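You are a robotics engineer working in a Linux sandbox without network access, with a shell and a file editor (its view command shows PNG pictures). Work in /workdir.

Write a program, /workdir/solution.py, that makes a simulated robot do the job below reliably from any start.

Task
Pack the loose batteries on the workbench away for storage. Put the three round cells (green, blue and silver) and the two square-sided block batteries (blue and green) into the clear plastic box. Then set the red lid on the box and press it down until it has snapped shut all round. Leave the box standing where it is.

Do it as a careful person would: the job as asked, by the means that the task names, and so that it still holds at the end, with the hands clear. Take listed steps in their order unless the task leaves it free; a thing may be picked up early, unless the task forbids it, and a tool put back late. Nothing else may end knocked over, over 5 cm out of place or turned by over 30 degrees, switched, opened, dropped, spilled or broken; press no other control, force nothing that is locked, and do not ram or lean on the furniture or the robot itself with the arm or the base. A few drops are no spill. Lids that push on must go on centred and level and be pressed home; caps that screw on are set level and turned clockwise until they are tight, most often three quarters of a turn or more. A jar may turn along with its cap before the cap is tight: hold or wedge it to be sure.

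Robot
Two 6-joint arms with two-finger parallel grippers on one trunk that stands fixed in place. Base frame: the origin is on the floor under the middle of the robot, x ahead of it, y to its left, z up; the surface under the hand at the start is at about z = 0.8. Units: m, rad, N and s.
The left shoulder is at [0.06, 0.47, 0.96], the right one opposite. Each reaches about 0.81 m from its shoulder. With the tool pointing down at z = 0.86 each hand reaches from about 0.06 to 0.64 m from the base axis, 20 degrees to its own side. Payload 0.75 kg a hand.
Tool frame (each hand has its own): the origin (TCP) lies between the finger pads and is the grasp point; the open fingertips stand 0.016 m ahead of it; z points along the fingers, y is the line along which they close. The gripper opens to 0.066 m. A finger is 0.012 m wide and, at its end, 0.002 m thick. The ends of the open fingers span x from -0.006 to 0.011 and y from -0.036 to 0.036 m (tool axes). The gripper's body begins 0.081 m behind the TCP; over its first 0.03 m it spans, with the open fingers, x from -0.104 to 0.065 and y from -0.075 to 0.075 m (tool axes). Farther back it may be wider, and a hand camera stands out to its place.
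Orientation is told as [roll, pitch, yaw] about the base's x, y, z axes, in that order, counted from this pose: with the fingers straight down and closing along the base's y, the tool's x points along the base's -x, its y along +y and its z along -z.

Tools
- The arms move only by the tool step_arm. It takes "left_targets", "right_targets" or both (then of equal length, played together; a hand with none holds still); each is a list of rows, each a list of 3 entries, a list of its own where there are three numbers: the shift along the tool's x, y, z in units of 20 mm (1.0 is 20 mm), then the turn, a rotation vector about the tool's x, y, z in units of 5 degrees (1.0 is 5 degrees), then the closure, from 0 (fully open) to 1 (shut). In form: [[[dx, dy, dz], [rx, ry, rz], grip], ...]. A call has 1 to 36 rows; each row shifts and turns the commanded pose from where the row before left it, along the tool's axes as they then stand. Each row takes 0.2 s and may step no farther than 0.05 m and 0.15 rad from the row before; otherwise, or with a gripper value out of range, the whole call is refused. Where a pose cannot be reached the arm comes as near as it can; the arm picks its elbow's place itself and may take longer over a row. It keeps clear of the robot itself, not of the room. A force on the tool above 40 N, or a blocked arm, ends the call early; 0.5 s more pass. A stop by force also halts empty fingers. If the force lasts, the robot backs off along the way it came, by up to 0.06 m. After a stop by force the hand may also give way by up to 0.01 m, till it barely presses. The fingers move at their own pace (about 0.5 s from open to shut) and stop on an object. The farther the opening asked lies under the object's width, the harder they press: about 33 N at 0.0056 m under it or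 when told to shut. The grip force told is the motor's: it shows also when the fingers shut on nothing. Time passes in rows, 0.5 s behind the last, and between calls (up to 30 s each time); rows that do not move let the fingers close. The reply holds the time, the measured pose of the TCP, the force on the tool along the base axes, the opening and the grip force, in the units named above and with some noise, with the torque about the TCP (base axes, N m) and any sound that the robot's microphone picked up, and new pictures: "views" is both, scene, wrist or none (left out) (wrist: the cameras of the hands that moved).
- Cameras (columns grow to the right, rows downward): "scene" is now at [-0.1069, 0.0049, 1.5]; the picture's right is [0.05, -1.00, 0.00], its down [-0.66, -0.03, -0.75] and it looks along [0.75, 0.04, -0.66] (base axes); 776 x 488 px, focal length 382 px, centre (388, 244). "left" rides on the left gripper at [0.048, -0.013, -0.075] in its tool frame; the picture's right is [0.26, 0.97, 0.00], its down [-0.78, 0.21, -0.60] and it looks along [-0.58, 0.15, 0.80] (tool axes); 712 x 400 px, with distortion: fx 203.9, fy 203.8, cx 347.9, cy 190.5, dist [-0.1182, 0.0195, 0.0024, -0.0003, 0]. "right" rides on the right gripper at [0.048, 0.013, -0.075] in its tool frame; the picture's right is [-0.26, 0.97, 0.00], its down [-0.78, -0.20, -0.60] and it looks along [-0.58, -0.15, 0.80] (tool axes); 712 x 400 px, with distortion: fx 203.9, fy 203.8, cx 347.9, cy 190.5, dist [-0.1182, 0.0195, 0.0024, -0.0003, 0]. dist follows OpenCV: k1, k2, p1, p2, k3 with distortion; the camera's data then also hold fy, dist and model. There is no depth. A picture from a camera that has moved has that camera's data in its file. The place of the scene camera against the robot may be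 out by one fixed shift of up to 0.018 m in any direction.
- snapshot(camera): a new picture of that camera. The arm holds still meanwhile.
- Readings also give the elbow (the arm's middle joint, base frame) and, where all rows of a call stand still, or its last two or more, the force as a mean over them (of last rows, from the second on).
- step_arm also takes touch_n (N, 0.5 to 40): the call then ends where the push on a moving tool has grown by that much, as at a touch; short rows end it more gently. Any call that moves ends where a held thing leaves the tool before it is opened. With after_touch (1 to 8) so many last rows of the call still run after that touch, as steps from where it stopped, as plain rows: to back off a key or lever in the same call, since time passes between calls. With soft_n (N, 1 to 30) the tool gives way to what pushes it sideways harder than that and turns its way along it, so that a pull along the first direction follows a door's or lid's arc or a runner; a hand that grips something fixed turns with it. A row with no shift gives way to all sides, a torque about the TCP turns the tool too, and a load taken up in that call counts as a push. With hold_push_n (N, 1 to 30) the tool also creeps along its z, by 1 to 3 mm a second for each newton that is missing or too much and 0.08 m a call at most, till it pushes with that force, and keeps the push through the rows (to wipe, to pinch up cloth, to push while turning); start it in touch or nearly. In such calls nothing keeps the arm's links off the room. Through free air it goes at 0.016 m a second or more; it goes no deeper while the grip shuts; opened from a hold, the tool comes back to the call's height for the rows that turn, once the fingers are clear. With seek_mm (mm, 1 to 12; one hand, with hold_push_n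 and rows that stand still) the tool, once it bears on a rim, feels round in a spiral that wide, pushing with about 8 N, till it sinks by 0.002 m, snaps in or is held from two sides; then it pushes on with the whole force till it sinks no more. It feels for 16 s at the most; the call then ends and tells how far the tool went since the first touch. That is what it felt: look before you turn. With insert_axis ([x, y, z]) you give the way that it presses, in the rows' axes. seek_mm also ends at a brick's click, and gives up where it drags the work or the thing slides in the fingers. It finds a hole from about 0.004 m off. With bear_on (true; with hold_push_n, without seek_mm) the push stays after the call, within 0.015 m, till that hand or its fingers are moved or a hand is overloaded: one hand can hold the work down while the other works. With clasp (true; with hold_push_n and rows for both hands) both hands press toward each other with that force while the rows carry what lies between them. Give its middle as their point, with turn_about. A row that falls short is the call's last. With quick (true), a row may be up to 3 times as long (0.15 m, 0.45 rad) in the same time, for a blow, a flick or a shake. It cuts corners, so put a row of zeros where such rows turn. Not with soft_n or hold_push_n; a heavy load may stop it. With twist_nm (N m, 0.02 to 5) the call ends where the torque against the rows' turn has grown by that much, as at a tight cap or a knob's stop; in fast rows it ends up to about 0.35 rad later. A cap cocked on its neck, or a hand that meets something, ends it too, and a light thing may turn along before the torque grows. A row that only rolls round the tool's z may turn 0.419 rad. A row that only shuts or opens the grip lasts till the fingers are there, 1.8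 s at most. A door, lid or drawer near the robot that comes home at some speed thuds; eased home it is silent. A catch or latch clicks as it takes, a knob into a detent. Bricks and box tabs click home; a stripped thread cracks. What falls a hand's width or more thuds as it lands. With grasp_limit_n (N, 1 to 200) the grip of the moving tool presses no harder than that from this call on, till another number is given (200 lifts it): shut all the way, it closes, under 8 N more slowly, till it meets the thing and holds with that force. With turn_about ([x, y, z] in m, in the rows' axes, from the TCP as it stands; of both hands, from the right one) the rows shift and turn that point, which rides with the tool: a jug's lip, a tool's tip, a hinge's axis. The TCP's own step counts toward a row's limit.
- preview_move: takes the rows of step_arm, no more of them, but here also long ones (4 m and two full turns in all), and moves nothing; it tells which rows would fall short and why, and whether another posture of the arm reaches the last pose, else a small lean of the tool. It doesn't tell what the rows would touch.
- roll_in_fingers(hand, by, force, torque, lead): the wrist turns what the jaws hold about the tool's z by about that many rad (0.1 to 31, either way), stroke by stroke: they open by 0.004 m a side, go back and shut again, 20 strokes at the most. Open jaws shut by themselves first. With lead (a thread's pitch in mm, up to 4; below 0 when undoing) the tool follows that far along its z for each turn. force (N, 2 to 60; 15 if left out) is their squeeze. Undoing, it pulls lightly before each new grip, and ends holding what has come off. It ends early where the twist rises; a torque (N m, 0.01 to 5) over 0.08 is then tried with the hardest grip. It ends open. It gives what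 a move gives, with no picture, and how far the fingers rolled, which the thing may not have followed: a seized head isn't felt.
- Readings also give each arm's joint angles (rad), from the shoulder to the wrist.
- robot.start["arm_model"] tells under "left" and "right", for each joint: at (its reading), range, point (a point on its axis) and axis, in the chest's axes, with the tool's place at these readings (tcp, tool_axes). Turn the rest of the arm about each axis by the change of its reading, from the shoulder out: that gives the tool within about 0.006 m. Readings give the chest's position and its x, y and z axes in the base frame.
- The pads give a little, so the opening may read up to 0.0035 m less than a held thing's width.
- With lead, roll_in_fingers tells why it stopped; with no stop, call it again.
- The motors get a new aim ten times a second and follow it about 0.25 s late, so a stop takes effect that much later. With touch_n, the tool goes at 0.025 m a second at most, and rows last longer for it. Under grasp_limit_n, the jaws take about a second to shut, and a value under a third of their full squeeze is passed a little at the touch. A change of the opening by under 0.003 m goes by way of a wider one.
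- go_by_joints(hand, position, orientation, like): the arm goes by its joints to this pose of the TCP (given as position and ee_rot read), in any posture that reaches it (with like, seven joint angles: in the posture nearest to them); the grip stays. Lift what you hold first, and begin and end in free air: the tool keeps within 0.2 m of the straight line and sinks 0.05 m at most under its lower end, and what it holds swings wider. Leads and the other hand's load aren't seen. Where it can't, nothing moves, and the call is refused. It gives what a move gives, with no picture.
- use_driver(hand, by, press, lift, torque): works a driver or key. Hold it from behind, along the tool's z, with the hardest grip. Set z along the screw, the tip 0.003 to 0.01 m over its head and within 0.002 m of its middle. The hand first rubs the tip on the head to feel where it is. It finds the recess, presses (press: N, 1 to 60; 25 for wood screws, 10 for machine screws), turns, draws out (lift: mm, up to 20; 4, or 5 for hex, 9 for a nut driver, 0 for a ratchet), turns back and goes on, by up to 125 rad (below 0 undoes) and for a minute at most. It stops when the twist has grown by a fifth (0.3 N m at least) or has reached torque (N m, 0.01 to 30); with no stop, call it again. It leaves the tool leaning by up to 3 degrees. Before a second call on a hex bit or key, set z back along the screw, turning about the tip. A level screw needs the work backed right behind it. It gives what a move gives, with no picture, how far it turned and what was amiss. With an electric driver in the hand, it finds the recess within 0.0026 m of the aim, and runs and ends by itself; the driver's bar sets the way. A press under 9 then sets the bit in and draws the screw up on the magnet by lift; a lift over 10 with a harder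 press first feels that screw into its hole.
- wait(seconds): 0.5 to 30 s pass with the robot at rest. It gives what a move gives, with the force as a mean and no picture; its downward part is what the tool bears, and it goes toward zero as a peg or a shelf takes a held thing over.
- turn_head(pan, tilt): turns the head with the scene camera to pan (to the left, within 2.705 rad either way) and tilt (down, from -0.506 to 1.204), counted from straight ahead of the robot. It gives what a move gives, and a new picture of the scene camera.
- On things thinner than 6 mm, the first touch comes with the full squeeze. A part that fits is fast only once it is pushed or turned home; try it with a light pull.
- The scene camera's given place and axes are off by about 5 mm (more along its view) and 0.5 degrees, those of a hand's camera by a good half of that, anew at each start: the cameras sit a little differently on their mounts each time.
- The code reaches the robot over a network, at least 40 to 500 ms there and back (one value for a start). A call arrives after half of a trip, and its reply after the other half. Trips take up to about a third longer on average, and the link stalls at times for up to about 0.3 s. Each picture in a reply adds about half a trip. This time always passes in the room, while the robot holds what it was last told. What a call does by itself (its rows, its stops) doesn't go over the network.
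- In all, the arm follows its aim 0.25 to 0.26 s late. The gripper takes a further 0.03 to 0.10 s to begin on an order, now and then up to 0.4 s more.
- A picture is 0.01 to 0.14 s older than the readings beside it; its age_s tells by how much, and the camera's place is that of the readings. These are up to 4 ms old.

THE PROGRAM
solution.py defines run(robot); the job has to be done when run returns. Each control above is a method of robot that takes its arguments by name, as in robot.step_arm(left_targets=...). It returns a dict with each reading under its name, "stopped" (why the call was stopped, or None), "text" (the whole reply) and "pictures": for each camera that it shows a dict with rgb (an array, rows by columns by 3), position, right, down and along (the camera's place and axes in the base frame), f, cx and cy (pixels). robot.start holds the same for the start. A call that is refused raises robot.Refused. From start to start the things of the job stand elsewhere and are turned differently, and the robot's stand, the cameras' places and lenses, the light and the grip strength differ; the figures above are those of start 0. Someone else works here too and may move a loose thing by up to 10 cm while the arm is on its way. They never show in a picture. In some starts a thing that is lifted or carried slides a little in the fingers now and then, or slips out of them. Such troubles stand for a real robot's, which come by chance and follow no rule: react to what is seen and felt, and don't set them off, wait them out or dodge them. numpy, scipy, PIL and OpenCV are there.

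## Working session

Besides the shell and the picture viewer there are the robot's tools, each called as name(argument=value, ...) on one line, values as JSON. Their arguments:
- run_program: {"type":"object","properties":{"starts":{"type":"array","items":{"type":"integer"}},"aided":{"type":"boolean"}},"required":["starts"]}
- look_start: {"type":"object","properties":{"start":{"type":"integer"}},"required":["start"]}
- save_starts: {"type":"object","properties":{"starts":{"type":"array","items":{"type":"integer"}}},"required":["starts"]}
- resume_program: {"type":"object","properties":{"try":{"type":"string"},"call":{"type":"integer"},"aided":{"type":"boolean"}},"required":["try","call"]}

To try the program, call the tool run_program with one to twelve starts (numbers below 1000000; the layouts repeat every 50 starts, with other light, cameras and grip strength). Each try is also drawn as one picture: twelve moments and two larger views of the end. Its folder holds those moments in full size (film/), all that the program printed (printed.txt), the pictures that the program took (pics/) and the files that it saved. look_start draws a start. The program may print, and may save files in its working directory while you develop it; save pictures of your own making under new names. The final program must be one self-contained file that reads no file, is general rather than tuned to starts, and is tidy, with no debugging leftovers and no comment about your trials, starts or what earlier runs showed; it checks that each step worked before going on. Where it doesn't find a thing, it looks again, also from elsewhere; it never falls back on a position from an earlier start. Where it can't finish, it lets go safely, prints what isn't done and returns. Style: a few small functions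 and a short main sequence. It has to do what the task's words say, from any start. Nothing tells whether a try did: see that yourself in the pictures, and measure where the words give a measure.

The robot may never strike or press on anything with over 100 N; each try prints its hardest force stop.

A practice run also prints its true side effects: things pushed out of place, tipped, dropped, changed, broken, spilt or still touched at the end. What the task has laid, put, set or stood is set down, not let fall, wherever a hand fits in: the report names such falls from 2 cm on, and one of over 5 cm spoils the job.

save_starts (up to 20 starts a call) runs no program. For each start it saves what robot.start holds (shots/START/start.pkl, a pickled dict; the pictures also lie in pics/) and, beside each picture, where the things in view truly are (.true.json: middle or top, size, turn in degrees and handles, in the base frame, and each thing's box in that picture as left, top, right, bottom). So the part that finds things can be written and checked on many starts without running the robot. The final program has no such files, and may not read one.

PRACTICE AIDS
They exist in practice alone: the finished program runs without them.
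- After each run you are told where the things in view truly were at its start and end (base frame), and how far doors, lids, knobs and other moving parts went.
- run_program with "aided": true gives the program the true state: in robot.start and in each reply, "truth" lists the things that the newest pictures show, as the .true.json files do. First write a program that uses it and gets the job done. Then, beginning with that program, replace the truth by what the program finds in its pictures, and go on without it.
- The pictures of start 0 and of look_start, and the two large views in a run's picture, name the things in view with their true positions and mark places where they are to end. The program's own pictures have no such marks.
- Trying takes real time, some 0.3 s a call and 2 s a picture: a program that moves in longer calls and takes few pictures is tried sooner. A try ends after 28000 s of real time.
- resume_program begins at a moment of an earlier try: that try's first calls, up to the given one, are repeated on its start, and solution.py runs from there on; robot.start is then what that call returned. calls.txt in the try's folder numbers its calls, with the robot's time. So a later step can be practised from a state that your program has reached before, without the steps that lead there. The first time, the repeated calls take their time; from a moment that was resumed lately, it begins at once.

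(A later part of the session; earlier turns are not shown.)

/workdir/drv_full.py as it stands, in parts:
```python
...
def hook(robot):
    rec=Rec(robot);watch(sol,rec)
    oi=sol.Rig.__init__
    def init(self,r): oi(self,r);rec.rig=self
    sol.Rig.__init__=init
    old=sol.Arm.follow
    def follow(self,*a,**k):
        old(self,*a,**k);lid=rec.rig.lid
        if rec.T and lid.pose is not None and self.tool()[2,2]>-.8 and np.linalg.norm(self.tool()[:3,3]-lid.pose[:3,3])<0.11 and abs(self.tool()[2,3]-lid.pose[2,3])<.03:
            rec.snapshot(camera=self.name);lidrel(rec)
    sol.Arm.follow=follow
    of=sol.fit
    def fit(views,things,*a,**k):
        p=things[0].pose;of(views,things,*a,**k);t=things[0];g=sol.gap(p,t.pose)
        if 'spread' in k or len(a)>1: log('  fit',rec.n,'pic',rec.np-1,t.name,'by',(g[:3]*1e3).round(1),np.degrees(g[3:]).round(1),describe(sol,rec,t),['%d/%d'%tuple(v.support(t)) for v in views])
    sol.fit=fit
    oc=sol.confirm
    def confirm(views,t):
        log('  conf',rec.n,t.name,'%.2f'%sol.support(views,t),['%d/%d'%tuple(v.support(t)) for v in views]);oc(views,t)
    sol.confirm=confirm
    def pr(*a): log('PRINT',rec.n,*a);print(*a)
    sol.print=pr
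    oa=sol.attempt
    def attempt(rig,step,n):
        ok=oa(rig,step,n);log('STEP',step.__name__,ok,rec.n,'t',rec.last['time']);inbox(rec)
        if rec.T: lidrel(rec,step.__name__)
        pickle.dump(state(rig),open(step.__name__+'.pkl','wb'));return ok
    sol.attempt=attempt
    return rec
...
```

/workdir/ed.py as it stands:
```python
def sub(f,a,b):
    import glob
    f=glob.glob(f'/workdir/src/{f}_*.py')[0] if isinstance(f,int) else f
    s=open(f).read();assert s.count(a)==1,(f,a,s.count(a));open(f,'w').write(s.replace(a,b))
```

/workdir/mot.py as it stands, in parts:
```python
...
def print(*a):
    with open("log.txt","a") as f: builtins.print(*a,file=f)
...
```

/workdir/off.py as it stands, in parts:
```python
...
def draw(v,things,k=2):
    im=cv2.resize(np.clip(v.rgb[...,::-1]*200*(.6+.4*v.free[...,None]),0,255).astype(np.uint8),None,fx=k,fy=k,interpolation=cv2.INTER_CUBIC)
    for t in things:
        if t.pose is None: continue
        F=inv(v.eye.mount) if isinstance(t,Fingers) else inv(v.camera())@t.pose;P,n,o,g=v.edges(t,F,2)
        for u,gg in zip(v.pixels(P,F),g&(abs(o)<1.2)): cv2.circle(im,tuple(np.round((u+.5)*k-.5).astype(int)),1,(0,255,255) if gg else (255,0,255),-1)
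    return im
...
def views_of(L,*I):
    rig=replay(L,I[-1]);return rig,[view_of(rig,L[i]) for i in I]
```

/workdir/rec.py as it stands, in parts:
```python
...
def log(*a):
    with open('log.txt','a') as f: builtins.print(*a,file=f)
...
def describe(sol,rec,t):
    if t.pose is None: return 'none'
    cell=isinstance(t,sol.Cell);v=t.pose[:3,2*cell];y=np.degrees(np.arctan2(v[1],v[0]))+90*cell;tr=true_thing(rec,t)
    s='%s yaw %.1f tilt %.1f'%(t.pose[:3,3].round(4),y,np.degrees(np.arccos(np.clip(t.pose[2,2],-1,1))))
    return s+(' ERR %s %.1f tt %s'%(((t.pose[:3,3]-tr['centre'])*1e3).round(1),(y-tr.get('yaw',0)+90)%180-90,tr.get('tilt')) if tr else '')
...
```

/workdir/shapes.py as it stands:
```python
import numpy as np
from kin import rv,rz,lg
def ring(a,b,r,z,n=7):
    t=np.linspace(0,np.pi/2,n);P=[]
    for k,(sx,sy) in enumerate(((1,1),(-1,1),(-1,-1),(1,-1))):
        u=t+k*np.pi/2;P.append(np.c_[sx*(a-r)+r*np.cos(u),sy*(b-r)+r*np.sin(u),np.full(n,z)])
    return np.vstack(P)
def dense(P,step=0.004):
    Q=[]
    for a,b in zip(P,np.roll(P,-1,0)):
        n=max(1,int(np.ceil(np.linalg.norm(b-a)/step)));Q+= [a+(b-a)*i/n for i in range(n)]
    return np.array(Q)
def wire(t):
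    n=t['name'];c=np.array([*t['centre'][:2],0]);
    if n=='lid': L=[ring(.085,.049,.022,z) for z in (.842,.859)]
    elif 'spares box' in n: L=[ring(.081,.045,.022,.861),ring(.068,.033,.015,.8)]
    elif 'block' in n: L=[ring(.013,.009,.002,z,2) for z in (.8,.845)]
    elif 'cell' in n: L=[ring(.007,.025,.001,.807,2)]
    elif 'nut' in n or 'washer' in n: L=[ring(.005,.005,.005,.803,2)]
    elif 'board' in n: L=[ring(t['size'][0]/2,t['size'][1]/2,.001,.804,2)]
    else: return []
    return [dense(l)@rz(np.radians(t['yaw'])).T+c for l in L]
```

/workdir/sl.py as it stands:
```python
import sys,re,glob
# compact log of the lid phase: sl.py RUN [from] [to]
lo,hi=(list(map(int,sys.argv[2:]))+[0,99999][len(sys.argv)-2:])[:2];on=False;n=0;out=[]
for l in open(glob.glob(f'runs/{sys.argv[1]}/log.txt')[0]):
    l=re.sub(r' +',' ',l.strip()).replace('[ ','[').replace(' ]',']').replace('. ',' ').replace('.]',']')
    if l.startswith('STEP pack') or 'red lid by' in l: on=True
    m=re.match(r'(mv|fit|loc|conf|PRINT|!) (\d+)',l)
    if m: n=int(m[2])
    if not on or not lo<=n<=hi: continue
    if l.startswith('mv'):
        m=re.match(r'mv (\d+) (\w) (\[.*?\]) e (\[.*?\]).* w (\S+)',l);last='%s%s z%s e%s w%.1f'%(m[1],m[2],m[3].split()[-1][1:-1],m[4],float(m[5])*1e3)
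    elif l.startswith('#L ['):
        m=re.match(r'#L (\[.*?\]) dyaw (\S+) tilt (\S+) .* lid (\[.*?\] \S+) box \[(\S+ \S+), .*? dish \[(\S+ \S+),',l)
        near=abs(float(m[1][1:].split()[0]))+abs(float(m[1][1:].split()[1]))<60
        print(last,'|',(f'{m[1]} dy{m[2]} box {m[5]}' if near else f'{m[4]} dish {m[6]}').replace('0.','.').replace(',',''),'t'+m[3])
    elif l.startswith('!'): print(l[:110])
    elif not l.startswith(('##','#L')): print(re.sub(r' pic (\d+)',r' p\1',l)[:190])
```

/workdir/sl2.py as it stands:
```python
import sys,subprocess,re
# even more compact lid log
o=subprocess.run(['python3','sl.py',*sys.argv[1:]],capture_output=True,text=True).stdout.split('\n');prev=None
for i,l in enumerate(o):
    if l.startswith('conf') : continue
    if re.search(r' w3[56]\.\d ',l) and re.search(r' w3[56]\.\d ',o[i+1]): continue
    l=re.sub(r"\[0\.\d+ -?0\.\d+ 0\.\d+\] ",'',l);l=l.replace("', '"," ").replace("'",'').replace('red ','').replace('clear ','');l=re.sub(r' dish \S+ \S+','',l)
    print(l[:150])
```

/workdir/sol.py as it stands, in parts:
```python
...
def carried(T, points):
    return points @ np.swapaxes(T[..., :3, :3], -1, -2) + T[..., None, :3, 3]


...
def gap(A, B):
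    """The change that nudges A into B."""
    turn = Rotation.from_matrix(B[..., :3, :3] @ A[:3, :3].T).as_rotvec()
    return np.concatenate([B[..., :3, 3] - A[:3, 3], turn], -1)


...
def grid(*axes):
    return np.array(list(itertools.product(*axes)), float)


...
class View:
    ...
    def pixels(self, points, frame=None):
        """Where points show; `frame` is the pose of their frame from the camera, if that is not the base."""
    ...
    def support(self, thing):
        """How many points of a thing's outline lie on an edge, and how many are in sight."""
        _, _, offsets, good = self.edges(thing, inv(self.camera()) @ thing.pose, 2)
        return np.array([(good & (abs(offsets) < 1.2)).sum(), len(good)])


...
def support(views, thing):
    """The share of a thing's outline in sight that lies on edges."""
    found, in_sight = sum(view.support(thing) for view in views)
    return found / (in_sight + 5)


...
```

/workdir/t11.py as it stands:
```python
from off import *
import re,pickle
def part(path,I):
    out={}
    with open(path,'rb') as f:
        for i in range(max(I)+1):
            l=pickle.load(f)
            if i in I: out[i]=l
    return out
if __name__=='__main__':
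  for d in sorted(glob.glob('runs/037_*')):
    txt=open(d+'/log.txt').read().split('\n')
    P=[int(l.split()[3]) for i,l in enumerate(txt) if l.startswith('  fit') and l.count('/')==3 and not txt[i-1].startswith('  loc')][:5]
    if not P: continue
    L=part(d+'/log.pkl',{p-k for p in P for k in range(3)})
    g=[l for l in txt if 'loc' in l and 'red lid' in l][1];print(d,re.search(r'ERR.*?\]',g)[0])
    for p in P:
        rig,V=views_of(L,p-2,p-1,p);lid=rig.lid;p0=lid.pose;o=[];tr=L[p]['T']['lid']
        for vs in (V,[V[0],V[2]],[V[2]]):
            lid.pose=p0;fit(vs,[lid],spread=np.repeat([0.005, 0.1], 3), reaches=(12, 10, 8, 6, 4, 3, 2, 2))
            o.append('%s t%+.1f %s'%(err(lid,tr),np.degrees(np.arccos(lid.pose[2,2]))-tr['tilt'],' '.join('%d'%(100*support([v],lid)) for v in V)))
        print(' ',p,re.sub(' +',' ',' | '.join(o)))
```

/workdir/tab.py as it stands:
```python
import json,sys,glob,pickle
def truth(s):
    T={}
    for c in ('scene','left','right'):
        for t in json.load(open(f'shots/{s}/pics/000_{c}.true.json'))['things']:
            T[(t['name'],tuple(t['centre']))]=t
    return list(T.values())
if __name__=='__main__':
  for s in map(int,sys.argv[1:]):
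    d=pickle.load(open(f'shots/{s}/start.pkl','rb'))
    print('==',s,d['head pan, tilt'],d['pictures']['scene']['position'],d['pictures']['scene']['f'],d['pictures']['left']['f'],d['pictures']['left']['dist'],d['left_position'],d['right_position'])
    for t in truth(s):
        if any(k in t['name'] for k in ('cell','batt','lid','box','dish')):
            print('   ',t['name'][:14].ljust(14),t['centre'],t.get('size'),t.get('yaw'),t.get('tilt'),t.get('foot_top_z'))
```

View /workdir/runs/046_start64/film.png

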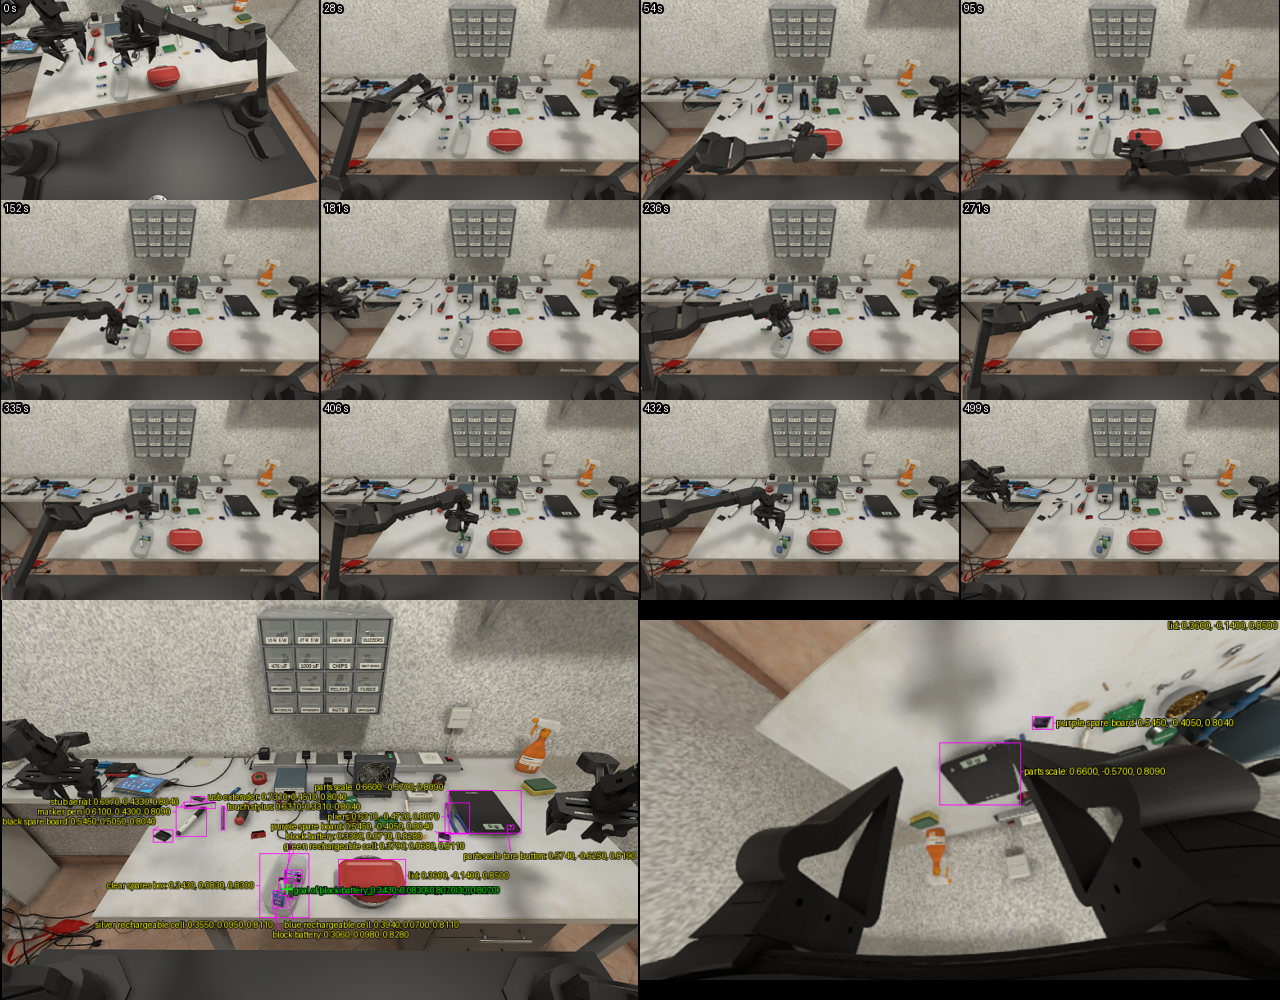

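```bash
cd /workdir && f(){ grep -vE "^#L|^##" runs/$1/log.txt | sed 's/  */ /g' | grep -B$3 -A$4 -m$5 "$2" | sed 's/ q \[.*\] F/ F/' | cut -c1-175; echo; }; f 046_start50 "PRINT.*missed" 11 0 1; grep "loc.*silver" runs/046_start50/log.txt | sed 's/  */ /g' | cut -c1-170 | sed -n 4,6p;  f 046_start54 "PRINT.*missed" 8 0 1;  grep "loc.*silver" runs/046_start54/log.txt | sed 's/  */ /g' | cut -c1-170| sed -n 4,6p; grep -E "loc.*green block|no way|^##" runs/046_start54/log.txt | sed 's/  */ /g' | cut -c1-250; f 046_start64 "PRINT.*slipped" 6 0 1;  f 046_start57 "PRINT.*slipped" 5 0 1
```

```text
STEP survey True 57 t 125.2
 mv 58 l [0.3809 0.101 0.8949] e [-0.5 -1.4 2.3] [-0.4 -0.2 0.3] F [2.0, -0.7, 1.9] w 0.066 t 148.9
 loc 62 pic 19 silver cell True 0.53 [0.3804 0.1031 0.8068] yaw 2.1 tilt 90.0 ERR [ 0.4 3.1 -0.2] 2.1 tt 90 ['35/91', '13/14'] 1.4s
 mv 63 l [0.3807 0.1003 0.8945] e [ 0.2 -1.4 1.9] [-0.4 -0.3 -0.3] F [0.3, 0.8, -1.7] w 0.0321 t 154.2
 mv 64 l [0.3818 0.1 0.846 ] e [ 1.3 -1.6 3.4] [-0.2 -0.1 -0.2] F [-7.5, 7.8, -1.7] w 0.0321 t 156.8
 mv 65 l [0.3822 0.0995 0.8463] e [ 1.7 -2.1 3.7] [-0.3 -0.2 -0.2] F [-3.5, 2.3, -1.3] w 0.0321 t 158.1
 mv 66 l [0.3815 0.1002 0.8439] e [ 1. -1.4 1.3] [-0.3 -0.2 0.1] F [1.2, -1.6, -0.2] w 0.0321 t 159.4
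 mv 67 l [0.3808 0.1011 0.844 ] e [ 0.3 -0.6 1.3] [-0.2 0. 0. ] F [-3.3, 3.9, -0.8] w 0.0321 t 160.7
 mv 68 l [0.3807 0.1017 0.8181] e [0.2 0. 0.5] [-0.2 -0.3 0.2] F [2.8, -1.4, -1.3] w 0.0321 t 162.4
 mv 69 l [0.379 0.101 0.8182] e [-1.7 -0.7 0.1] [ 0. 0.3 -0. ] F [-3.9, 3.9, -1.5] w 0.0 t 165.0
 mv 70 l [0.3791 0.101 0.8183] e [0.1 0. 0.1] [-0. 0. 0.] F [2.4, -2.5, 0.3] w 0.0 t 166.7
PRINT 70 pack: the fingers missed the silver cell

 loc 193 pic 45 silver cell False 0.00 [0.3804 0.1031 0.8068] yaw 2.1 tilt 90.0 ERR [-16.6 -82.9 -0.2] -1.9 tt 90 ['0/91', '0/14'] 0.4s
 loc 211 pic 50 silver cell True 0.43 [0.3978 0.1907 0.8068] yaw 5.9 tilt 90.0 ERR [ 0.8 4.7 -0.2] 1.9 tt 90 ['13/63', '22/65', '7/47', '13/58', '12/18'] 2.7s
 loc 216 pic 52 silver cell True 0.45 [0.3968 0.1903 0.8068] yaw 5.5 tilt 90.0 ERR [-0.2 4.3 -0.2] 1.5 tt 90 ['27/91', '9/16'] 0.4s
STEP survey True 57 t 136.1
 mv 58 l [0.3865 0.1931 0.894 ] e [-0. 0.2 1.7] [-0.2 0.1 0. ] F [-8.0, 7.7, -3.5] w 0.066 t 159.2
 loc 62 pic 19 silver cell True 0.55 [0.3854 0.1967 0.8068] yaw 1.7 tilt 90.0 ERR [ 5.4 -3.3 -0.2] 1.7 tt 90 ['38/94', '12/16'] 0.4s
 mv 63 l [0.3866 0.1922 0.894 ] e [ 1. -1. 1.7] [-0.1 -0.3 -0.2] F [4.2, -3.5, -0.1] w 0.0321 t 165.1
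 mv 64 l [0.386 0.1921 0.8433] e [ 0.5 -1.1 1. ] [-0.2 -0.3 0. ] F [0.8, -1.2, 0.1] w 0.0321 t 167.6
 mv 65 l [0.3854 0.1924 0.8183] e [-0.2 -0.8 1. ] [-0.1 -0.3 0.1] F [-1.5, 2.3, -0.7] w 0.0321 t 169.4
 mv 66 l [0.3856 0.1921 0.8185] e [ 0.2 -0.3 0.2] [-0. -0. -0.] F [-3.2, 2.5, -1.4] w 0.0 t 172.1
 mv 67 l [0.3857 0.192 0.8188] e [ 0.1 -0.1 0.3] [ 0. 0. -0.] F [-5.4, 5.6, -2.1] w 0.0 t 174.0
PRINT 67 pack: the fingers missed the silver cell

 loc 157 pic 39 silver cell False 0.00 [0.3854 0.1967 0.8068] yaw 1.7 tilt 90.0 ERR [ 8.4 -103.3 -0.2] 1.7 tt 90 ['0/93', '0/14'] 0.4s
 loc 177 pic 44 silver cell True 0.37 [0.3824 0.2964 0.8068] yaw 1.0 tilt 90.0 ERR [ 5.4 -3.6 -0.2] 1.0 tt 90 ['28/83', '35/62', '5/44', '9/49', '9/17'] 2.1s
 loc 182 pic 46 silver cell True 0.47 [0.3821 0.2963 0.8068] yaw 1.5 tilt 90.0 ERR [ 5.1 -3.7 -0.2] 1.5 tt 90 ['36/94', '9/15'] 0.4s
 loc 7 pic 2 green block True 0.79 [ 0.5552 -0.0818 0.8219] yaw 46.6 tilt 0.0 ERR [ 1.2 -20.8 -2.1] -2.4 tt 0 ['15/17'] 0.9s
 loc 57 pic 17 green block True 0.74 [ 0.5593 -0.0685 0.8219] yaw 48.0 tilt 0.0 ERR [ 5.3 -7.5 -2.1] -1.0 tt 0 ['15/17', '36/45', '35/49', '36/48', '37/52'] 1.6s
## box [0.411, 0.044, 0.83] 154.0 0 ('green ', [-12, -179, 7], 26, 90) ('blue r', [42, -153, 7], 26, 90) ('silver', [96, -127, 7], 26, 90) ('block0', [-118, -100, 24], 78, 0) ('block1', [-175, 32, 24], 75, 0) ('lid', [-80, 166, 50], -64, 0)
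PRINT 151 pack: no way to take the green block to the box
PRINT 207 pack: no way to take the green block to the box
 loc 213 pic 52 green block True 0.72 [ 0.5624 -0.0675 0.8218] yaw 48.4 tilt 0.0 ERR [ 8.4 -6.5 -2.2] -0.6 tt 0 ['44/96', '12/14'] 0.5s
 loc 268 pic 66 green block True 0.33 [0.3788 0.0673 0.8309] yaw 94.3 tilt 0.2 ERR [ 7.8 -5.7 2.9] -0.7 tt 0 ['29/69', '7/19'] 0.2s
## box [0.414, 0.042, 0.83] 154.0 0 ('green ', [-38, 2, 11], -2, 90) ('blue r', [-52, 0, 11], -1, 90) ('silver', [-13, -3, 11], 1, 90) ('block0', [52, -9, 28], -59, 0) ('block1', [-170, 550, 237], 18, 12) ('lid', [-76, 165, 50], -64, 0)
## box [0.416, 0.036, 0.83] 155.0 0 ('green ', [-38, 2, 11], -3, 90) ('blue r', [-53, 1, 11], -2, 90) ('silver', [-13, -3, 11], 1, 90) ('block0', [51, -9, 28], -59, 0) ('block1', [-156, 548, 237], 17, 12) ('lid', [0, 0, 61], -1, 0)
## box [0.419, 0.033, 0.83] 155.0 0 ('green ', [-38, 2, 11], -3, 90) ('blue r', [-52, 1, 11], -2, 90) ('silver', [-12, -2, 11], 1, 90) ('block0', [52, -9, 28], -59, 0) ('block1', [-152, 547, 237], 17, 12) ('lid', [0, 0, 59], -1, 0)
## box [0.419, 0.033, 0.83] 155.0 0 ('green ', [-38, 2, 11], -3, 90) ('blue r', [-52, 1, 11], -2, 90) ('silver', [-12, -2, 11], 1, 90) ('block0', [52, -9, 28], -59, 0) ('block1', [-152, 547, 237], 17, 12) ('lid', [0, 0, 59], -1, 0)
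 mv 67 l [0.3307 0.1955 0.8182] e [ 0.6 -1.4 0.9] [ 0. -0.2 -0.1] F [-0.5, 0.6, -1.6] w 0.032 t 161.9
 mv 68 l [0.3301 0.1948 0.8184] e [-0.6 -0.7 0.2] [ 0. -0.1 -0.1] F [-1.1, 1.5, -0.1] w 0.0136 t 164.3
 mv 69 l [0.3298 0.1943 0.8185] e [-0.3 -0.5 0.1] [-0. 0. -0.] F [-1.4, 2.0, -0.7] w 0.0128 t 165.8
 mv 70 l [0.3289 0.1972 0.8469] e [-1.3 0.3 -0.4] [ 0.1 -0.3 -0.2] F [-0.5, 0.5, -3.4] w 0.0128 t 167.4
 ! 71 step_arm stopped in row 13 (left hand): the held thing left the tool; the commanded pose is now the measured one ['stopped in row 13 (left hand): the held thing left the
 mv 71 l [0.4008 0.0616 0.9504] e [ 14.5 -18.2 49.2] [-5.5 -4.4 0.4] F [-3.3, 3.6, -5.7] w 0.0 t 170.6
PRINT 71 pack: the silver cell slipped out of the fingers

 mv 149 l [0.4677 0.0061 0.8393] e [-0.4 0.2 -1.2] [ 0. 0.1 -0. ] F [3.2, -3.1, -2.1] w 0.0437 t 303.2
 mv 150 l [0.4677 0.0061 0.8393] e [-0. 0. 0.1] [-0. -0. 0.] F [4.4, -3.8, -0.6] w 0.0262 t 305.6
 mv 151 l [0.4677 0.0061 0.8394] e [-0. 0. 0.1] [-0. -0. -0.] F [4.5, -4.0, 0.0] w 0.0258 t 307.3
 ! 152 step_arm stopped in row 6 (left hand): the held thing left the tool; the commanded pose is now the measured one ['stopped in row 6 (left hand): the held thing left the 
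 mv 152 l [0.468 0.0063 0.8697] e [-0.1 0.4 -0.8] [ 0.2 0.2 -0.1] F [-13.0, 12.3, -2.3] w 0.0 t 309.9
PRINT 152 pack: the blue block slipped out of the fingers
```

```bash
cd /workdir && python3 sl2.py 046_start52 | grep -v "^loc.*box" | cut -c1-130 | head -90
```

```text
STEP pack True 188 t 372.6
loc 209 p52 lid True 0.55 yaw 90.2 tilt 0.0 ERR [-2.8 1.1 -0.1] 0.2 tt 0 [109/230 93/224 81/227 112/250 38/67] 2.8s
fit 209 p52 lid by [0.3 -0.5 -0.1] [0 -0.3 -0.3] yaw 89.9 tilt 0.3 ERR [-2.5 0.6 -0.2] -0.1 tt 0 [125/228 128/225 119/229 166/251 
fit 209 p52 lid by [0.3 -0.5 -0.1] [8 -0.3 -0.3] yaw 89.9 tilt 0.3 ERR [-2.5 0.6 -0.2] -0.1 tt 0 [124/228 129/225 117/229 166/252 
fit 209 p52 lid by [0.3 -0.5 -0.1] [-8 -0.3 -0.3] yaw 89.9 tilt 0.3 ERR [-2.5 0.6 -0.2] -0.1 tt 0 [124/228 128/225 124/229 168/252
fit 209 p52 lid by [0.3 -0.5 -0] [0.1 -9.3 -0.3] yaw 89.9 tilt 0.3 ERR [-2.5 0.6 -0.1] -0.1 tt 0 [128/228 128/225 122/229 165/251 
fit 209 p52 lid by [0.2 -0.5 -0] [8.1 -9.3 -0.3] yaw 89.9 tilt 0.3 ERR [-2.6 0.6 -0.1] -0.1 tt 0 [130/228 127/225 121/229 162/251 
fit 209 p52 lid by [0.3 -0.5 -0.1] [-7.9 -9.3 -0.3] yaw 89.9 tilt 0.3 ERR [-2.5 0.6 -0.2] -0.1 tt 0 [127/228 128/225 123/229 165/2
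fit 209 p52 lid by [0.2 -0.5 -0] [0 8.7 -0.3] yaw 89.9 tilt 0.3 ERR [-2.6 0.6 -0.2] -0.1 tt 0 [124/228 130/225 122/229 160/251 36/
fit 209 p52 lid by [0.3 -0.5 -0.1] [8 8.7 -0.3] yaw 89.9 tilt 0.3 ERR [-2.5 0.6 -0.2] -0.1 tt 0 [125/228 129/225 116/229 163/251 3
fit 209 p52 lid by [0.3 -0.5 -0.1] [-8 8.7 -0.3] yaw 89.9 tilt 0.3 ERR [-2.5 0.6 -0.2] -0.1 tt 0 [131/228 129/225 119/229 166/252 
fit 209 p52 lid by [0.2 -0.5 -0.1] [0.1 -18.3 -0.3] yaw 89.9 tilt 0.3 ERR [-2.6 0.6 -0.2] -0.1 tt 0 [122/228 127/225 124/229 163/2
fit 209 p52 lid by [0.3 -0.5 -0.1] [8 -18.3 -0.3] yaw 89.9 tilt 0.3 ERR [-2.5 0.6 -0.2] -0.1 tt 0 [126/228 127/225 122/229 171/251
fit 209 p52 lid by [0.3 -0.5 -0.1] [-7.9 -18.3 -0.3] yaw 89.9 tilt 0.3 ERR [-2.5 0.6 -0.2] -0.1 tt 0 [125/228 128/224 125/229 166/
fit 209 p52 lid by [0.3 -0.5 -0.1] [0 17.7 -0.3] yaw 89.9 tilt 0.3 ERR [-2.5 0.6 -0.2] -0.1 tt 0 [121/228 127/225 118/229 167/252 
fit 209 p52 lid by [0.2 -0.5 -0.1] [8 17.7 -0.3] yaw 89.9 tilt 0.3 ERR [-2.6 0.6 -0.2] -0.1 tt 0 [132/228 128/225 120/229 167/252 
fit 209 p52 lid by [0.3 -0.5 -0.1] [-8 17.7 -0.3] yaw 89.9 tilt 0.3 ERR [-2.5 0.6 -0.2] -0.1 tt 0 [124/228 129/225 123/229 168/252
fit 216 p54 lid by [-0.6 -1.3 -1.5] [-0.4 -0.5 -0.3] yaw 89.6 tilt 0.9 ERR [-3.1 -0.7 -1.7] -0.4 tt 0 [101/218]
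221r z.8512 e[0.5 0.2 -0.1] w36.0 | [.41 -.19 .85] -9.0 t0
223r z.8514 ew29.9 | [.41 -.189 .852] -9.0 t1
! 225 step_arm stopped in row 7 (right hand): the held thing left the tool; the commanded pose is now the meas
PRINT 225 cover: stopped in row 7 (right hand): the held thing left the tool; the commanded pose is now the measuone
226r z.8608 e[0.1 -0.9 -1.9] w29.0 | [.408 -.183 .85] -87.0 t0
loc 250 p64 lid True 0.52 yaw 93.3 tilt 0.9 ERR [-2.8 0.4 -1.7] -0.7 tt 0 [48/239 96/247 98/205 109/248 31/67] 3.0s
fit 250 p64 lid by [-0.1 0.5 1.4] yaw 93.5 tilt 0.4 ERR [-2.8 0.9 -0.3] -0.5 tt 0 [133/238 143/248 101/205 144/250 37/67]
fit 250 p64 lid by [-0.1 0.5 1.4] [8.4 0.9 0.3] yaw 93.5 tilt 0.4 ERR [-2.8 0.9 -0.3] -0.5 tt 0 [130/238 146/248 106/205 142/250 3
fit 250 p64 lid by [-0.1 0.5 1.4] [-7.6 -0 0.2] yaw 93.5 tilt 0.4 ERR [-2.8 0.9 -0.3] -0.5 tt 0 [132/238 141/248 98/205 149/250 34
fit 250 p64 lid by [-0.1 0.5 1.4] [1 -8.6 0.3] yaw 93.5 tilt 0.4 ERR [-2.8 0.9 -0.3] -0.5 tt 0 [134/238 142/248 102/205 149/250 35
fit 250 p64 lid by [-0.1 0.5 1.4] [8.9 -8.1 0.3] yaw 93.5 tilt 0.4 ERR [-2.9 0.9 -0.3] -0.5 tt 0 [130/238 137/248 99/205 147/250 3
fit 250 p64 lid by [-0.1 0.5 1.4] [-7 -9 0.2] yaw 93.5 tilt 0.4 ERR [-2.8 0.9 -0.3] -0.5 tt 0 [140/238 137/248 104/205 149/250 36/
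fit 250 p64 lid by [-0.1 0.5 1.4] [-0.1 9.4 0.2] yaw 93.6 tilt 0.4 ERR [-2.8 0.9 -0.3] -0.4 tt 0 [132/238 142/248 102/205 148/250 
fit 250 p64 lid by [-0.1 0.5 1.4] [7.9 9.9 0.3] yaw 93.5 tilt 0.4 ERR [-2.8 0.9 -0.3] -0.5 tt 0 [135/238 137/248 99/205 143/250 35
fit 250 p64 lid by [-0.1 0.5 1.4] [-8.1 8.9 0.1] yaw 93.5 tilt 0.4 ERR [-2.8 0.9 -0.3] -0.5 tt 0 [129/238 144/248 102/205 153/250 
fit 250 p64 lid by [-0 0.5 1.4] [1.5 -17.5 0.3] yaw 93.6 tilt 0.4 ERR [-2.8 0.9 -0.3] -0.4 tt 0 [132/238 138/248 99/205 150/250 34
fit 250 p64 lid by [-0.1 0.5 1.4] [9.5 -17.1 0.4] yaw 93.5 tilt 0.4 ERR [-2.8 0.9 -0.3] -0.5 tt 0 [135/238 143/248 104/205 151/250
fit 250 p64 lid by [-0.1 0.5 1.4] [-6.5 -18 0.2] yaw 93.5 tilt 0.4 ERR [-2.8 0.9 -0.2] -0.5 tt 0 [131/238 141/248 101/205 147/250 
fit 250 p64 lid by [-0 0.5 1.4] [-0.7 18.4 0.2] yaw 93.5 tilt 0.4 ERR [-2.8 0.9 -0.3] -0.5 tt 0 [130/238 146/248 101/205 148/250 3
fit 250 p64 lid by [-0.1 0.5 1.3] [7.3 18.8 0.3] yaw 93.5 tilt 0.4 ERR [-2.8 0.9 -0.3] -0.5 tt 0 [130/238 146/248 102/205 148/250 
fit 250 p64 lid by [-0.1 0.5 1.3] [-8.6 17.9 0.1] yaw 93.5 tilt 0.4 ERR [-2.8 0.9 -0.3] -0.5 tt 0 [132/238 145/248 102/205 151/250
fit 258 p66 lid by [-0.8 -0.4 -0.6] [-0.1 0.5 -0.4] yaw 93.1 tilt 0.2 ERR [-3.6 0.5 -0.9] -0.9 tt 0 [105/198]
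265r z.8505 e[-0.5 -0.6 -1.5] w36.0 | [.408 -.184 .85] -86.0 t0
267r z.8514 ew19.4 | [.407 -.181 .86] -87.0 t11
269r z.8677 e[-1 -0.6 -1.7] w18.3 | [.399 -.185 .877] -9.0 t12
271r z.8676 e[0 0.1 -0.1] w18.0 | [.399 -.185 .877] -9.0 t12
273r z.8676 e[0 0 0] w17.4 | [.399 -.185 .877] -9.0 t12
275r z.9211 e[-0.7 -1.8 -8.1] w17.4 | [.4 -.184 .932] -9.0 t12
277r z.9253 e[-0.5 1.1 -4] w17.4 | [.407 -.189 .935] -1.0 t11
fit 287 p80 lid by [-0.7 -1 15.1] [-0 -14.4 3.8] yaw 177.5 tilt 6.0 ERR [-0.9 5.5 -4.5] 7.5 tt 11 [12/45 37/200 17/171]
fit 287 p80 lid by [4.7 -10.9 15.1] [0.5 -15.2 -1.9] yaw 179.8 tilt 6.5 ERR [-1.7 6 -3.6] 9.8 tt 11 [15/45 28/200 24/171]
fit 287 p80 lid by [-6.4 5.5 19.2] [10.1 -13.8 4.1] yaw 170.2 tilt 11.5 ERR [-2 0.8 -0.8] 0.2 tt 11 [37/49 129/187 87/179]
288r z.9358 e[-0.1 0.2 -2.4] w17.1 | [.409 -.184 .922] -6.0 t8
290r z.8871 e[0.5 -0.2 -1.1] w17.1 | [.41 -.184 .874] -6.0 t8
292r z.8744 e[-0.1 0.6 1.3] w17.1 | [.41 -.183 .862] -6.0 t8
294r z.8749 ew65.8 | [.408 -.183 .85] -6.0 t0
296r z.8857 e[0 0.1 -1.3] w65.8 | [.408 -.183 .85] -6.0 t0
loc 312 p88 lid True 0.59 yaw 173.6 tilt 0.0 ERR [-3.4 0 -0.1] -0.4 tt 0 [78/221 180/273 31/63] 2.0s
fit 312 p88 lid by [0 -0.2 0.4] [0.2 -0 0] yaw 173.7 tilt 0.2 ERR [-3.4 -0.2 0.3] -0.3 tt 0 [115/222 164/274 32/63]
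fit 312 p88 lid by [0 -0.2 0.4] [1.1 7.9 0] yaw 173.7 tilt 0.2 ERR [-3.4 -0.2 0.3] -0.3 tt 0 [116/222 166/274 33/63]
fit 312 p88 lid by [-0 -0.3 0.4] [-0.6 -7.9 0] yaw 173.7 tilt 0.2 ERR [-3.4 -0.3 0.3] -0.3 tt 0 [115/222 170/274 32/63]
fit 312 p88 lid by [0 -0.3 0.4] [9.2 -1 0] yaw 173.7 tilt 0.2 ERR [-3.4 -0.2 0.3] -0.3 tt 0 [118/222 159/274 31/63]
fit 312 p88 lid by [0 -0.3 0.4] [10.1 7 0.1] yaw 173.7 tilt 0.2 ERR [-3.4 -0.3 0.3] -0.3 tt 0 [118/222 168/274 31/63]
fit 312 p88 lid by [-0 -0.3 0.4] [8.3 -8.9 0] yaw 173.7 tilt 0.2 ERR [-3.4 -0.2 0.3] -0.3 tt 0 [115/222 170/274 31/63]
fit 312 p88 lid by [0 -0.2 0.4] [-8.7 1 0] yaw 173.7 tilt 0.3 ERR [-3.4 -0.2 0.3] -0.3 tt 0 [113/222 165/274 32/63]
fit 312 p88 lid by [0 -0.3 0.4] [-7.8 8.9 0.1] yaw 173.7 tilt 0.2 ERR [-3.4 -0.2 0.3] -0.3 tt 0 [116/222 162/274 31/63]
fit 312 p88 lid by [-0 -0.2 0.4] [-9.6 -7 0] yaw 173.7 tilt 0.2 ERR [-3.4 -0.2 0.3] -0.3 tt 0 [117/222 162/274 31/63]
fit 312 p88 lid by [0 -0.3 0.5] [18.1 -2 0] yaw 173.7 tilt 0.2 ERR [-3.4 -0.3 0.4] -0.3 tt 0 [116/222 168/274 32/63]
fit 312 p88 lid by [-0 -0.3 0.4] [19 6 0] yaw 173.7 tilt 0.2 ERR [-3.4 -0.2 0.3] -0.3 tt 0 [117/222 166/274 31/63]
fit 312 p88 lid by [0 -0.3 0.4] [17.2 -9.9 0] yaw 173.7 tilt 0.2 ERR [-3.4 -0.3 0.3] -0.3 tt 0 [116/222 169/274 31/63]
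fit 312 p88 lid by [0 -0.2 0.4] [-17.6 2 0] yaw 173.7 tilt 0.3 ERR [-3.4 -0.2 0.3] -0.3 tt 0 [119/222 164/274 31/63]
fit 312 p88 lid by [0 -0.2 0.4] [-16.7 9.9 0] yaw 173.7 tilt 0.3 ERR [-3.4 -0.2 0.3] -0.3 tt 0 [116/222 168/274 33/63]
fit 312 p88 lid by [0 -0.3 0.4] [-18.5 -5.9 0] yaw 173.7 tilt 0.3 ERR [-3.4 -0.2 0.3] -0.3 tt 0 [115/222 166/274 31/63]
fit 324 p90 lid by [1.5 3.7 0.2] [0 -0.6 -0] yaw 173.7 tilt 0.7 ERR [-1.9 3.5 0.5] -0.3 tt 0 [129/224]
337l z.8501 e[0.4 0.4 -2.5] w36.0 | [.408 -.183 .85] -6.0 t0
339l z.8515 e[-0.2 -0.1 1.4] w19.7 | [.406 -.183 .861] -6.0 t11
341l z.8654 e[-0.2 2.4 -5.4] w17.1 | [.41 -.18 .857] -6.0 t6
343l z.8654 e[-0 -0.1 -0] w16.5 | [.409 -.18 .857] -6.0 t6
345l z.8653 e[-0 0.1 -0.1] w15.7 | [.409 -.18 .857] -6.0 t6
347l z.9249 e[1.4 1.4 -6.1] w15.7 | [.41 -.184 .916] -6.0 t6
349l z.9297 e[-2.7 1.9 -1.2] w15.7 | [1.2 -2.6 89] dy-1.0 box .389 .015 t7
fit 359 p107 lid by [3.5 -1.5 0.2] [-2.5 -0.7 0] yaw 108.1 tilt 6.1 ERR [1.7 1.6 -1.4] -0.9 tt 7 [35/57 124/199 69/160]
fit 359 p107 lid by [-9.1 -1.3 0.5] [-2.6 0.9 -7.9] yaw 108.0 tilt 6.1 ERR [1.8 1.6 -1.4] -1.0 tt 7 [41/57 128/199 77/160]
fit 359 p107 lid by [15.5 -3.2 -0.2] [-2.5 -2.2 7.8] yaw 108.0 tilt 6.1 ERR [1.2 1.8 -1.2] -1.0 tt 7 [40/57 124/198 67/160]
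fit 359 p107 lid by [1 -6.2 15.9] [-11.3 3.5 1.2] yaw 108.3 tilt 6.5 ERR [-1 -0.1 0.6] -0.7 tt 7 [41/56 148/201 54/163]
fit 359 p107 lid by [-10.4 -5.2 15] [-11.6 4.5 -7.1] yaw 108.0 tilt 6.0 ERR [0.3 0.7 -0.3] -1.0 tt 7 [45/57 142/199 69/160]
360l z.8901 e[0 1 -3.1] w15.7 | [2.4 -5.1 50] dy-1.0 box .389 .015 t6
fit 367 p111 lid by [-0.1 -1 0.7] yaw 108.8 tilt 5.3 ERR [-0.3 -1 -0.2] -0.2 tt 6 [43/56 177/205 79/160]
368l z.8911 e[-0.8 0.1 -1.3] w15.7 | [1.7 -7 51] dy-2.0 box .389 .015 t5
370l z.8917 e[-0.6 -0.2 -0.8] w15.7 | [2 -6.1 51] dy-1.0 box .389 .015 t5
372l z.8843 e[1.3 -1 0.8] w15.7 | [3.7 -4.5 45] dy-1.0 box .389 .015 t4
374l z.8843 e[-2.4 -1.3 0.8] w15.7 | [1.2 -8.9 45] dy.0 box .388 .019 t4
```

```bash
cd /workdir && python3 - <<'E'
from ed import sub
sub('drv_full.py',"if 'spread' in k or len(a)>1: log","if 'spread' in k: log")
sub('drv_full.py',"    oc=sol.confirm\n","""    ol=sol.fit_lid
    def fit_lid(views,t,pivot):
        p=t.pose
        try: ol(views,t,pivot)
        finally: g=sol.gap(p,t.pose);log('  fit',rec.n,'pic',rec.np-1,t.name,'by',(g[:3]*1e3).round(0),np.degrees(g[3:]).round(0),describe(sol,rec,t),'s%.2f'%rec.sup)
    sol.fit_lid=fit_lid
    oc=sol.confirm
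""")
sub('drv_full.py',"        log('  conf',","        rec.sup=sol.support(views,t);log('  conf',")
E
python3 sl2.py 046_start52 372 410 | grep -v "^loc.*box" | grep -v "^fit" | cut -c1-130; cat grips.py; python3 grips.py 046_start52 222 224 266 268
```

```text
372l z.8843 e[1.3 -1 0.8] w15.7 | [3.7 -4.5 45] dy-1.0 box .389 .015 t4
374l z.8843 e[-2.4 -1.3 0.8] w15.7 | [1.2 -8.9 45] dy.0 box .388 .019 t4
376l z.8769 e[0.8 -0.9 1.5] w15.7 | [.3 -5.4 38] dy.0 box .388 .019 t7
378l z.874 e[-0.4 -1.3 -1.4] w15.7 | [0 0 37] dy.0 box .388 .019 t4
! 380 step_arm stopped in row 5 (left hand): the held thing left the tool; the commanded pose is now the measu
PRINT 380 cover: the lid slipped out of the fingers
382l z.8735 e[0.9 -0.4 1.3] w11.9 | [0 0 31] dy.0 box .387 .016 t0
loc 404 p123 lid True 0.79 yaw 110.7 tilt 0.0 ERR [-1.5 0.6 -0.1] -0.3 tt 0 [170/260 204/246 78/253 133/239 69/71] 3.8s
STEP cover True 404 t 799.9
! 407 step_arm None [heard: snap]

import sys,cv2,numpy as np
from rec import load
L=load(f'runs/{sys.argv[1]}/log.pkl');ims=[]
for n in map(int,sys.argv[2:]):
    l=next(l for l in L if l['n']>=n and l['cam']!='scene');im=l['pic']['rgb'][...,::-1]
    im=im[80:220,260:420] if l['cam']=='right' else im[80:220,280:440]
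    im=(255*(im/255.)**.6).astype(np.uint8)
    im=cv2.resize(im,None,fx=3,fy=3,interpolation=cv2.INTER_CUBIC);cv2.putText(im,str(n),(4,20),0,.7,(0,255,255),2);ims.append(im)
while len(ims)%4: ims.append(0*ims[0])
cv2.imwrite('v/m.png',np.vstack([np.hstack(ims[i:i+4]) for i in range(0,len(ims),4)]))
```

View /workdir/v/m.png

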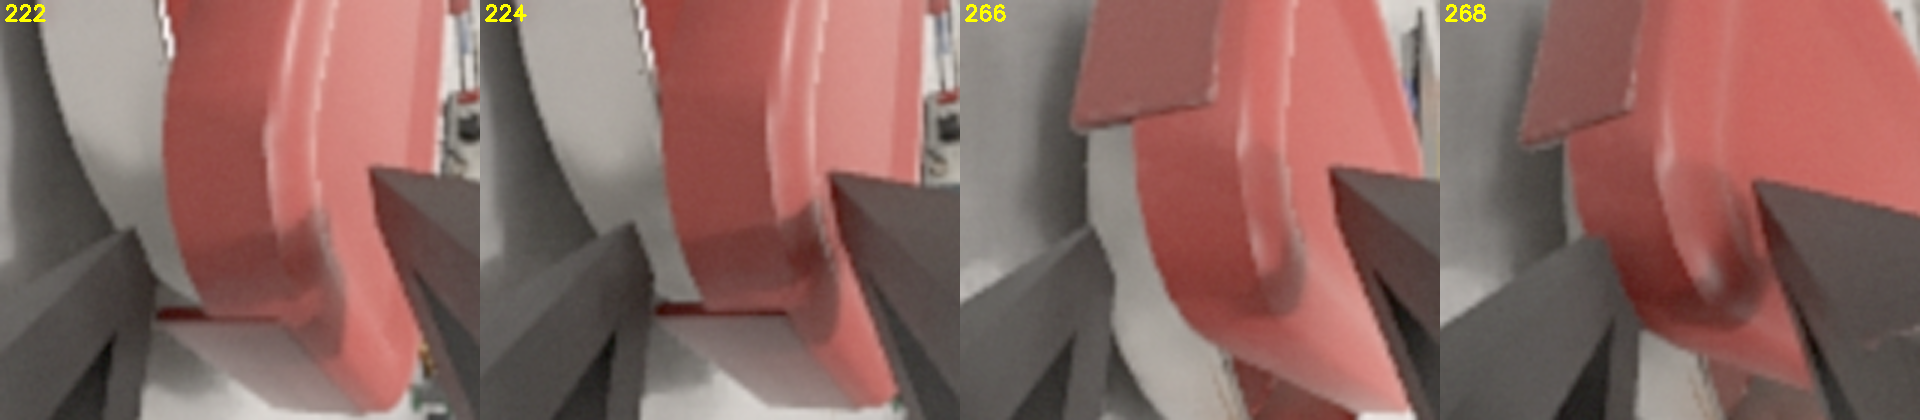

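```bash
cd /workdir && grep -n -i "tab" shapes.py tab.py carve.py | head; cat t7.py; cat > t16.py <<'E'
from t11 import *
L=part('runs/046_start52/log.pkl',set(range(48,70)))
print([(i,l['cam'][0],l['n']) for i,l in L.items()])
ims=[]
for p in (54,66):
    rig,V=views_of(L,p);v=V[0];lid=rig.lid
    fit(V,[lid],spread=np.repeat([2 * MM, 0.5 * DEG], 3), reaches=(10, 6, 4, 3, 2))
    im=draw(v,[lid],4)
    for sx in (1,-1):
      for P in grid((sx*84.4,sx*87),(-25,-20,20,25),(-16,)):
        u=v.pixels(carried(lid.pose,P[None]*MM))[0];cv2.circle(im,tuple(np.round((u+.5)*4-.5).astype(int)),3,(0,255,0) if abs(P[1])==25 else (255,255,0),-1)
    ims.append(im[100:1000,800:1900])
cv2.imwrite('v/m.png',cv2.resize(np.hstack(ims),None,fx=.8,fy=.8,interpolation=cv2.INTER_AREA))
E
python3 t16.py
```

```text
from t6 import *
def parked(rig):
    for a in rig.arms: a.q=np.array([0.2*a.side,-.5,2.1,0,1.2,0])
    for b in rig.batteries: b.pose=None
def show(rig):
  t0=time.time()
  for i in range(3):
    try: p=plan_lid(rig)
    except Trouble: print('FAIL');return
    a=p.arm;A=p.entry(p.start);low=not p.onto_box();B=(p.tipped(p.goal) if low else p.landing(*LANDING[-1]))@p.flat;az=lambda T:np.degrees(np.arctan2(T[1,2],T[0,2]))
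    print('    %s b%d r%d az %.0f>%.0f cost %.1f clr %s q %s %s %.0fs'%(a.name[0],p.bend,np.sign(p.roll),az(A),az(B),p.cost(),(rig.clearance(carried(np.array([A,B]),HAND_BODY),a,[rig.lid])*1e3).round(),a.joints(A,p.bend)[2:].round(1),a.joints(B,p.bend)[2:].round(1),time.time()-t0))
    if not low: return
    rig.lid.pose=p.goal
if __name__=='__main__':
  for s in range(20):
    rig=world(s);parked(rig);print(s,round(yaw(rig.box))%180,rig.box.pose[:2,3],rig.lid.pose[:2,3],end='');show(rig)
[(48, 'l', 193), (49, 'l', 196), (50, 'r', 202), (51, 'r', 206), (52, 's', 209), (53, 's', 212), (54, 'r', 216), (55, 'r', 218), (56, 'r', 220), (57, 'r', 222), (58, 'r', 224), (59, 'r', 227), (60, 'l', 234), (61, 'l', 237), (62, 'r', 243), (63, 'r', 247), (64, 's', 250), (65, 's', 255), (66, 'r', 258), (67, 'r', 260), (68, 'r', 262), (69, 'r', 264)]
```

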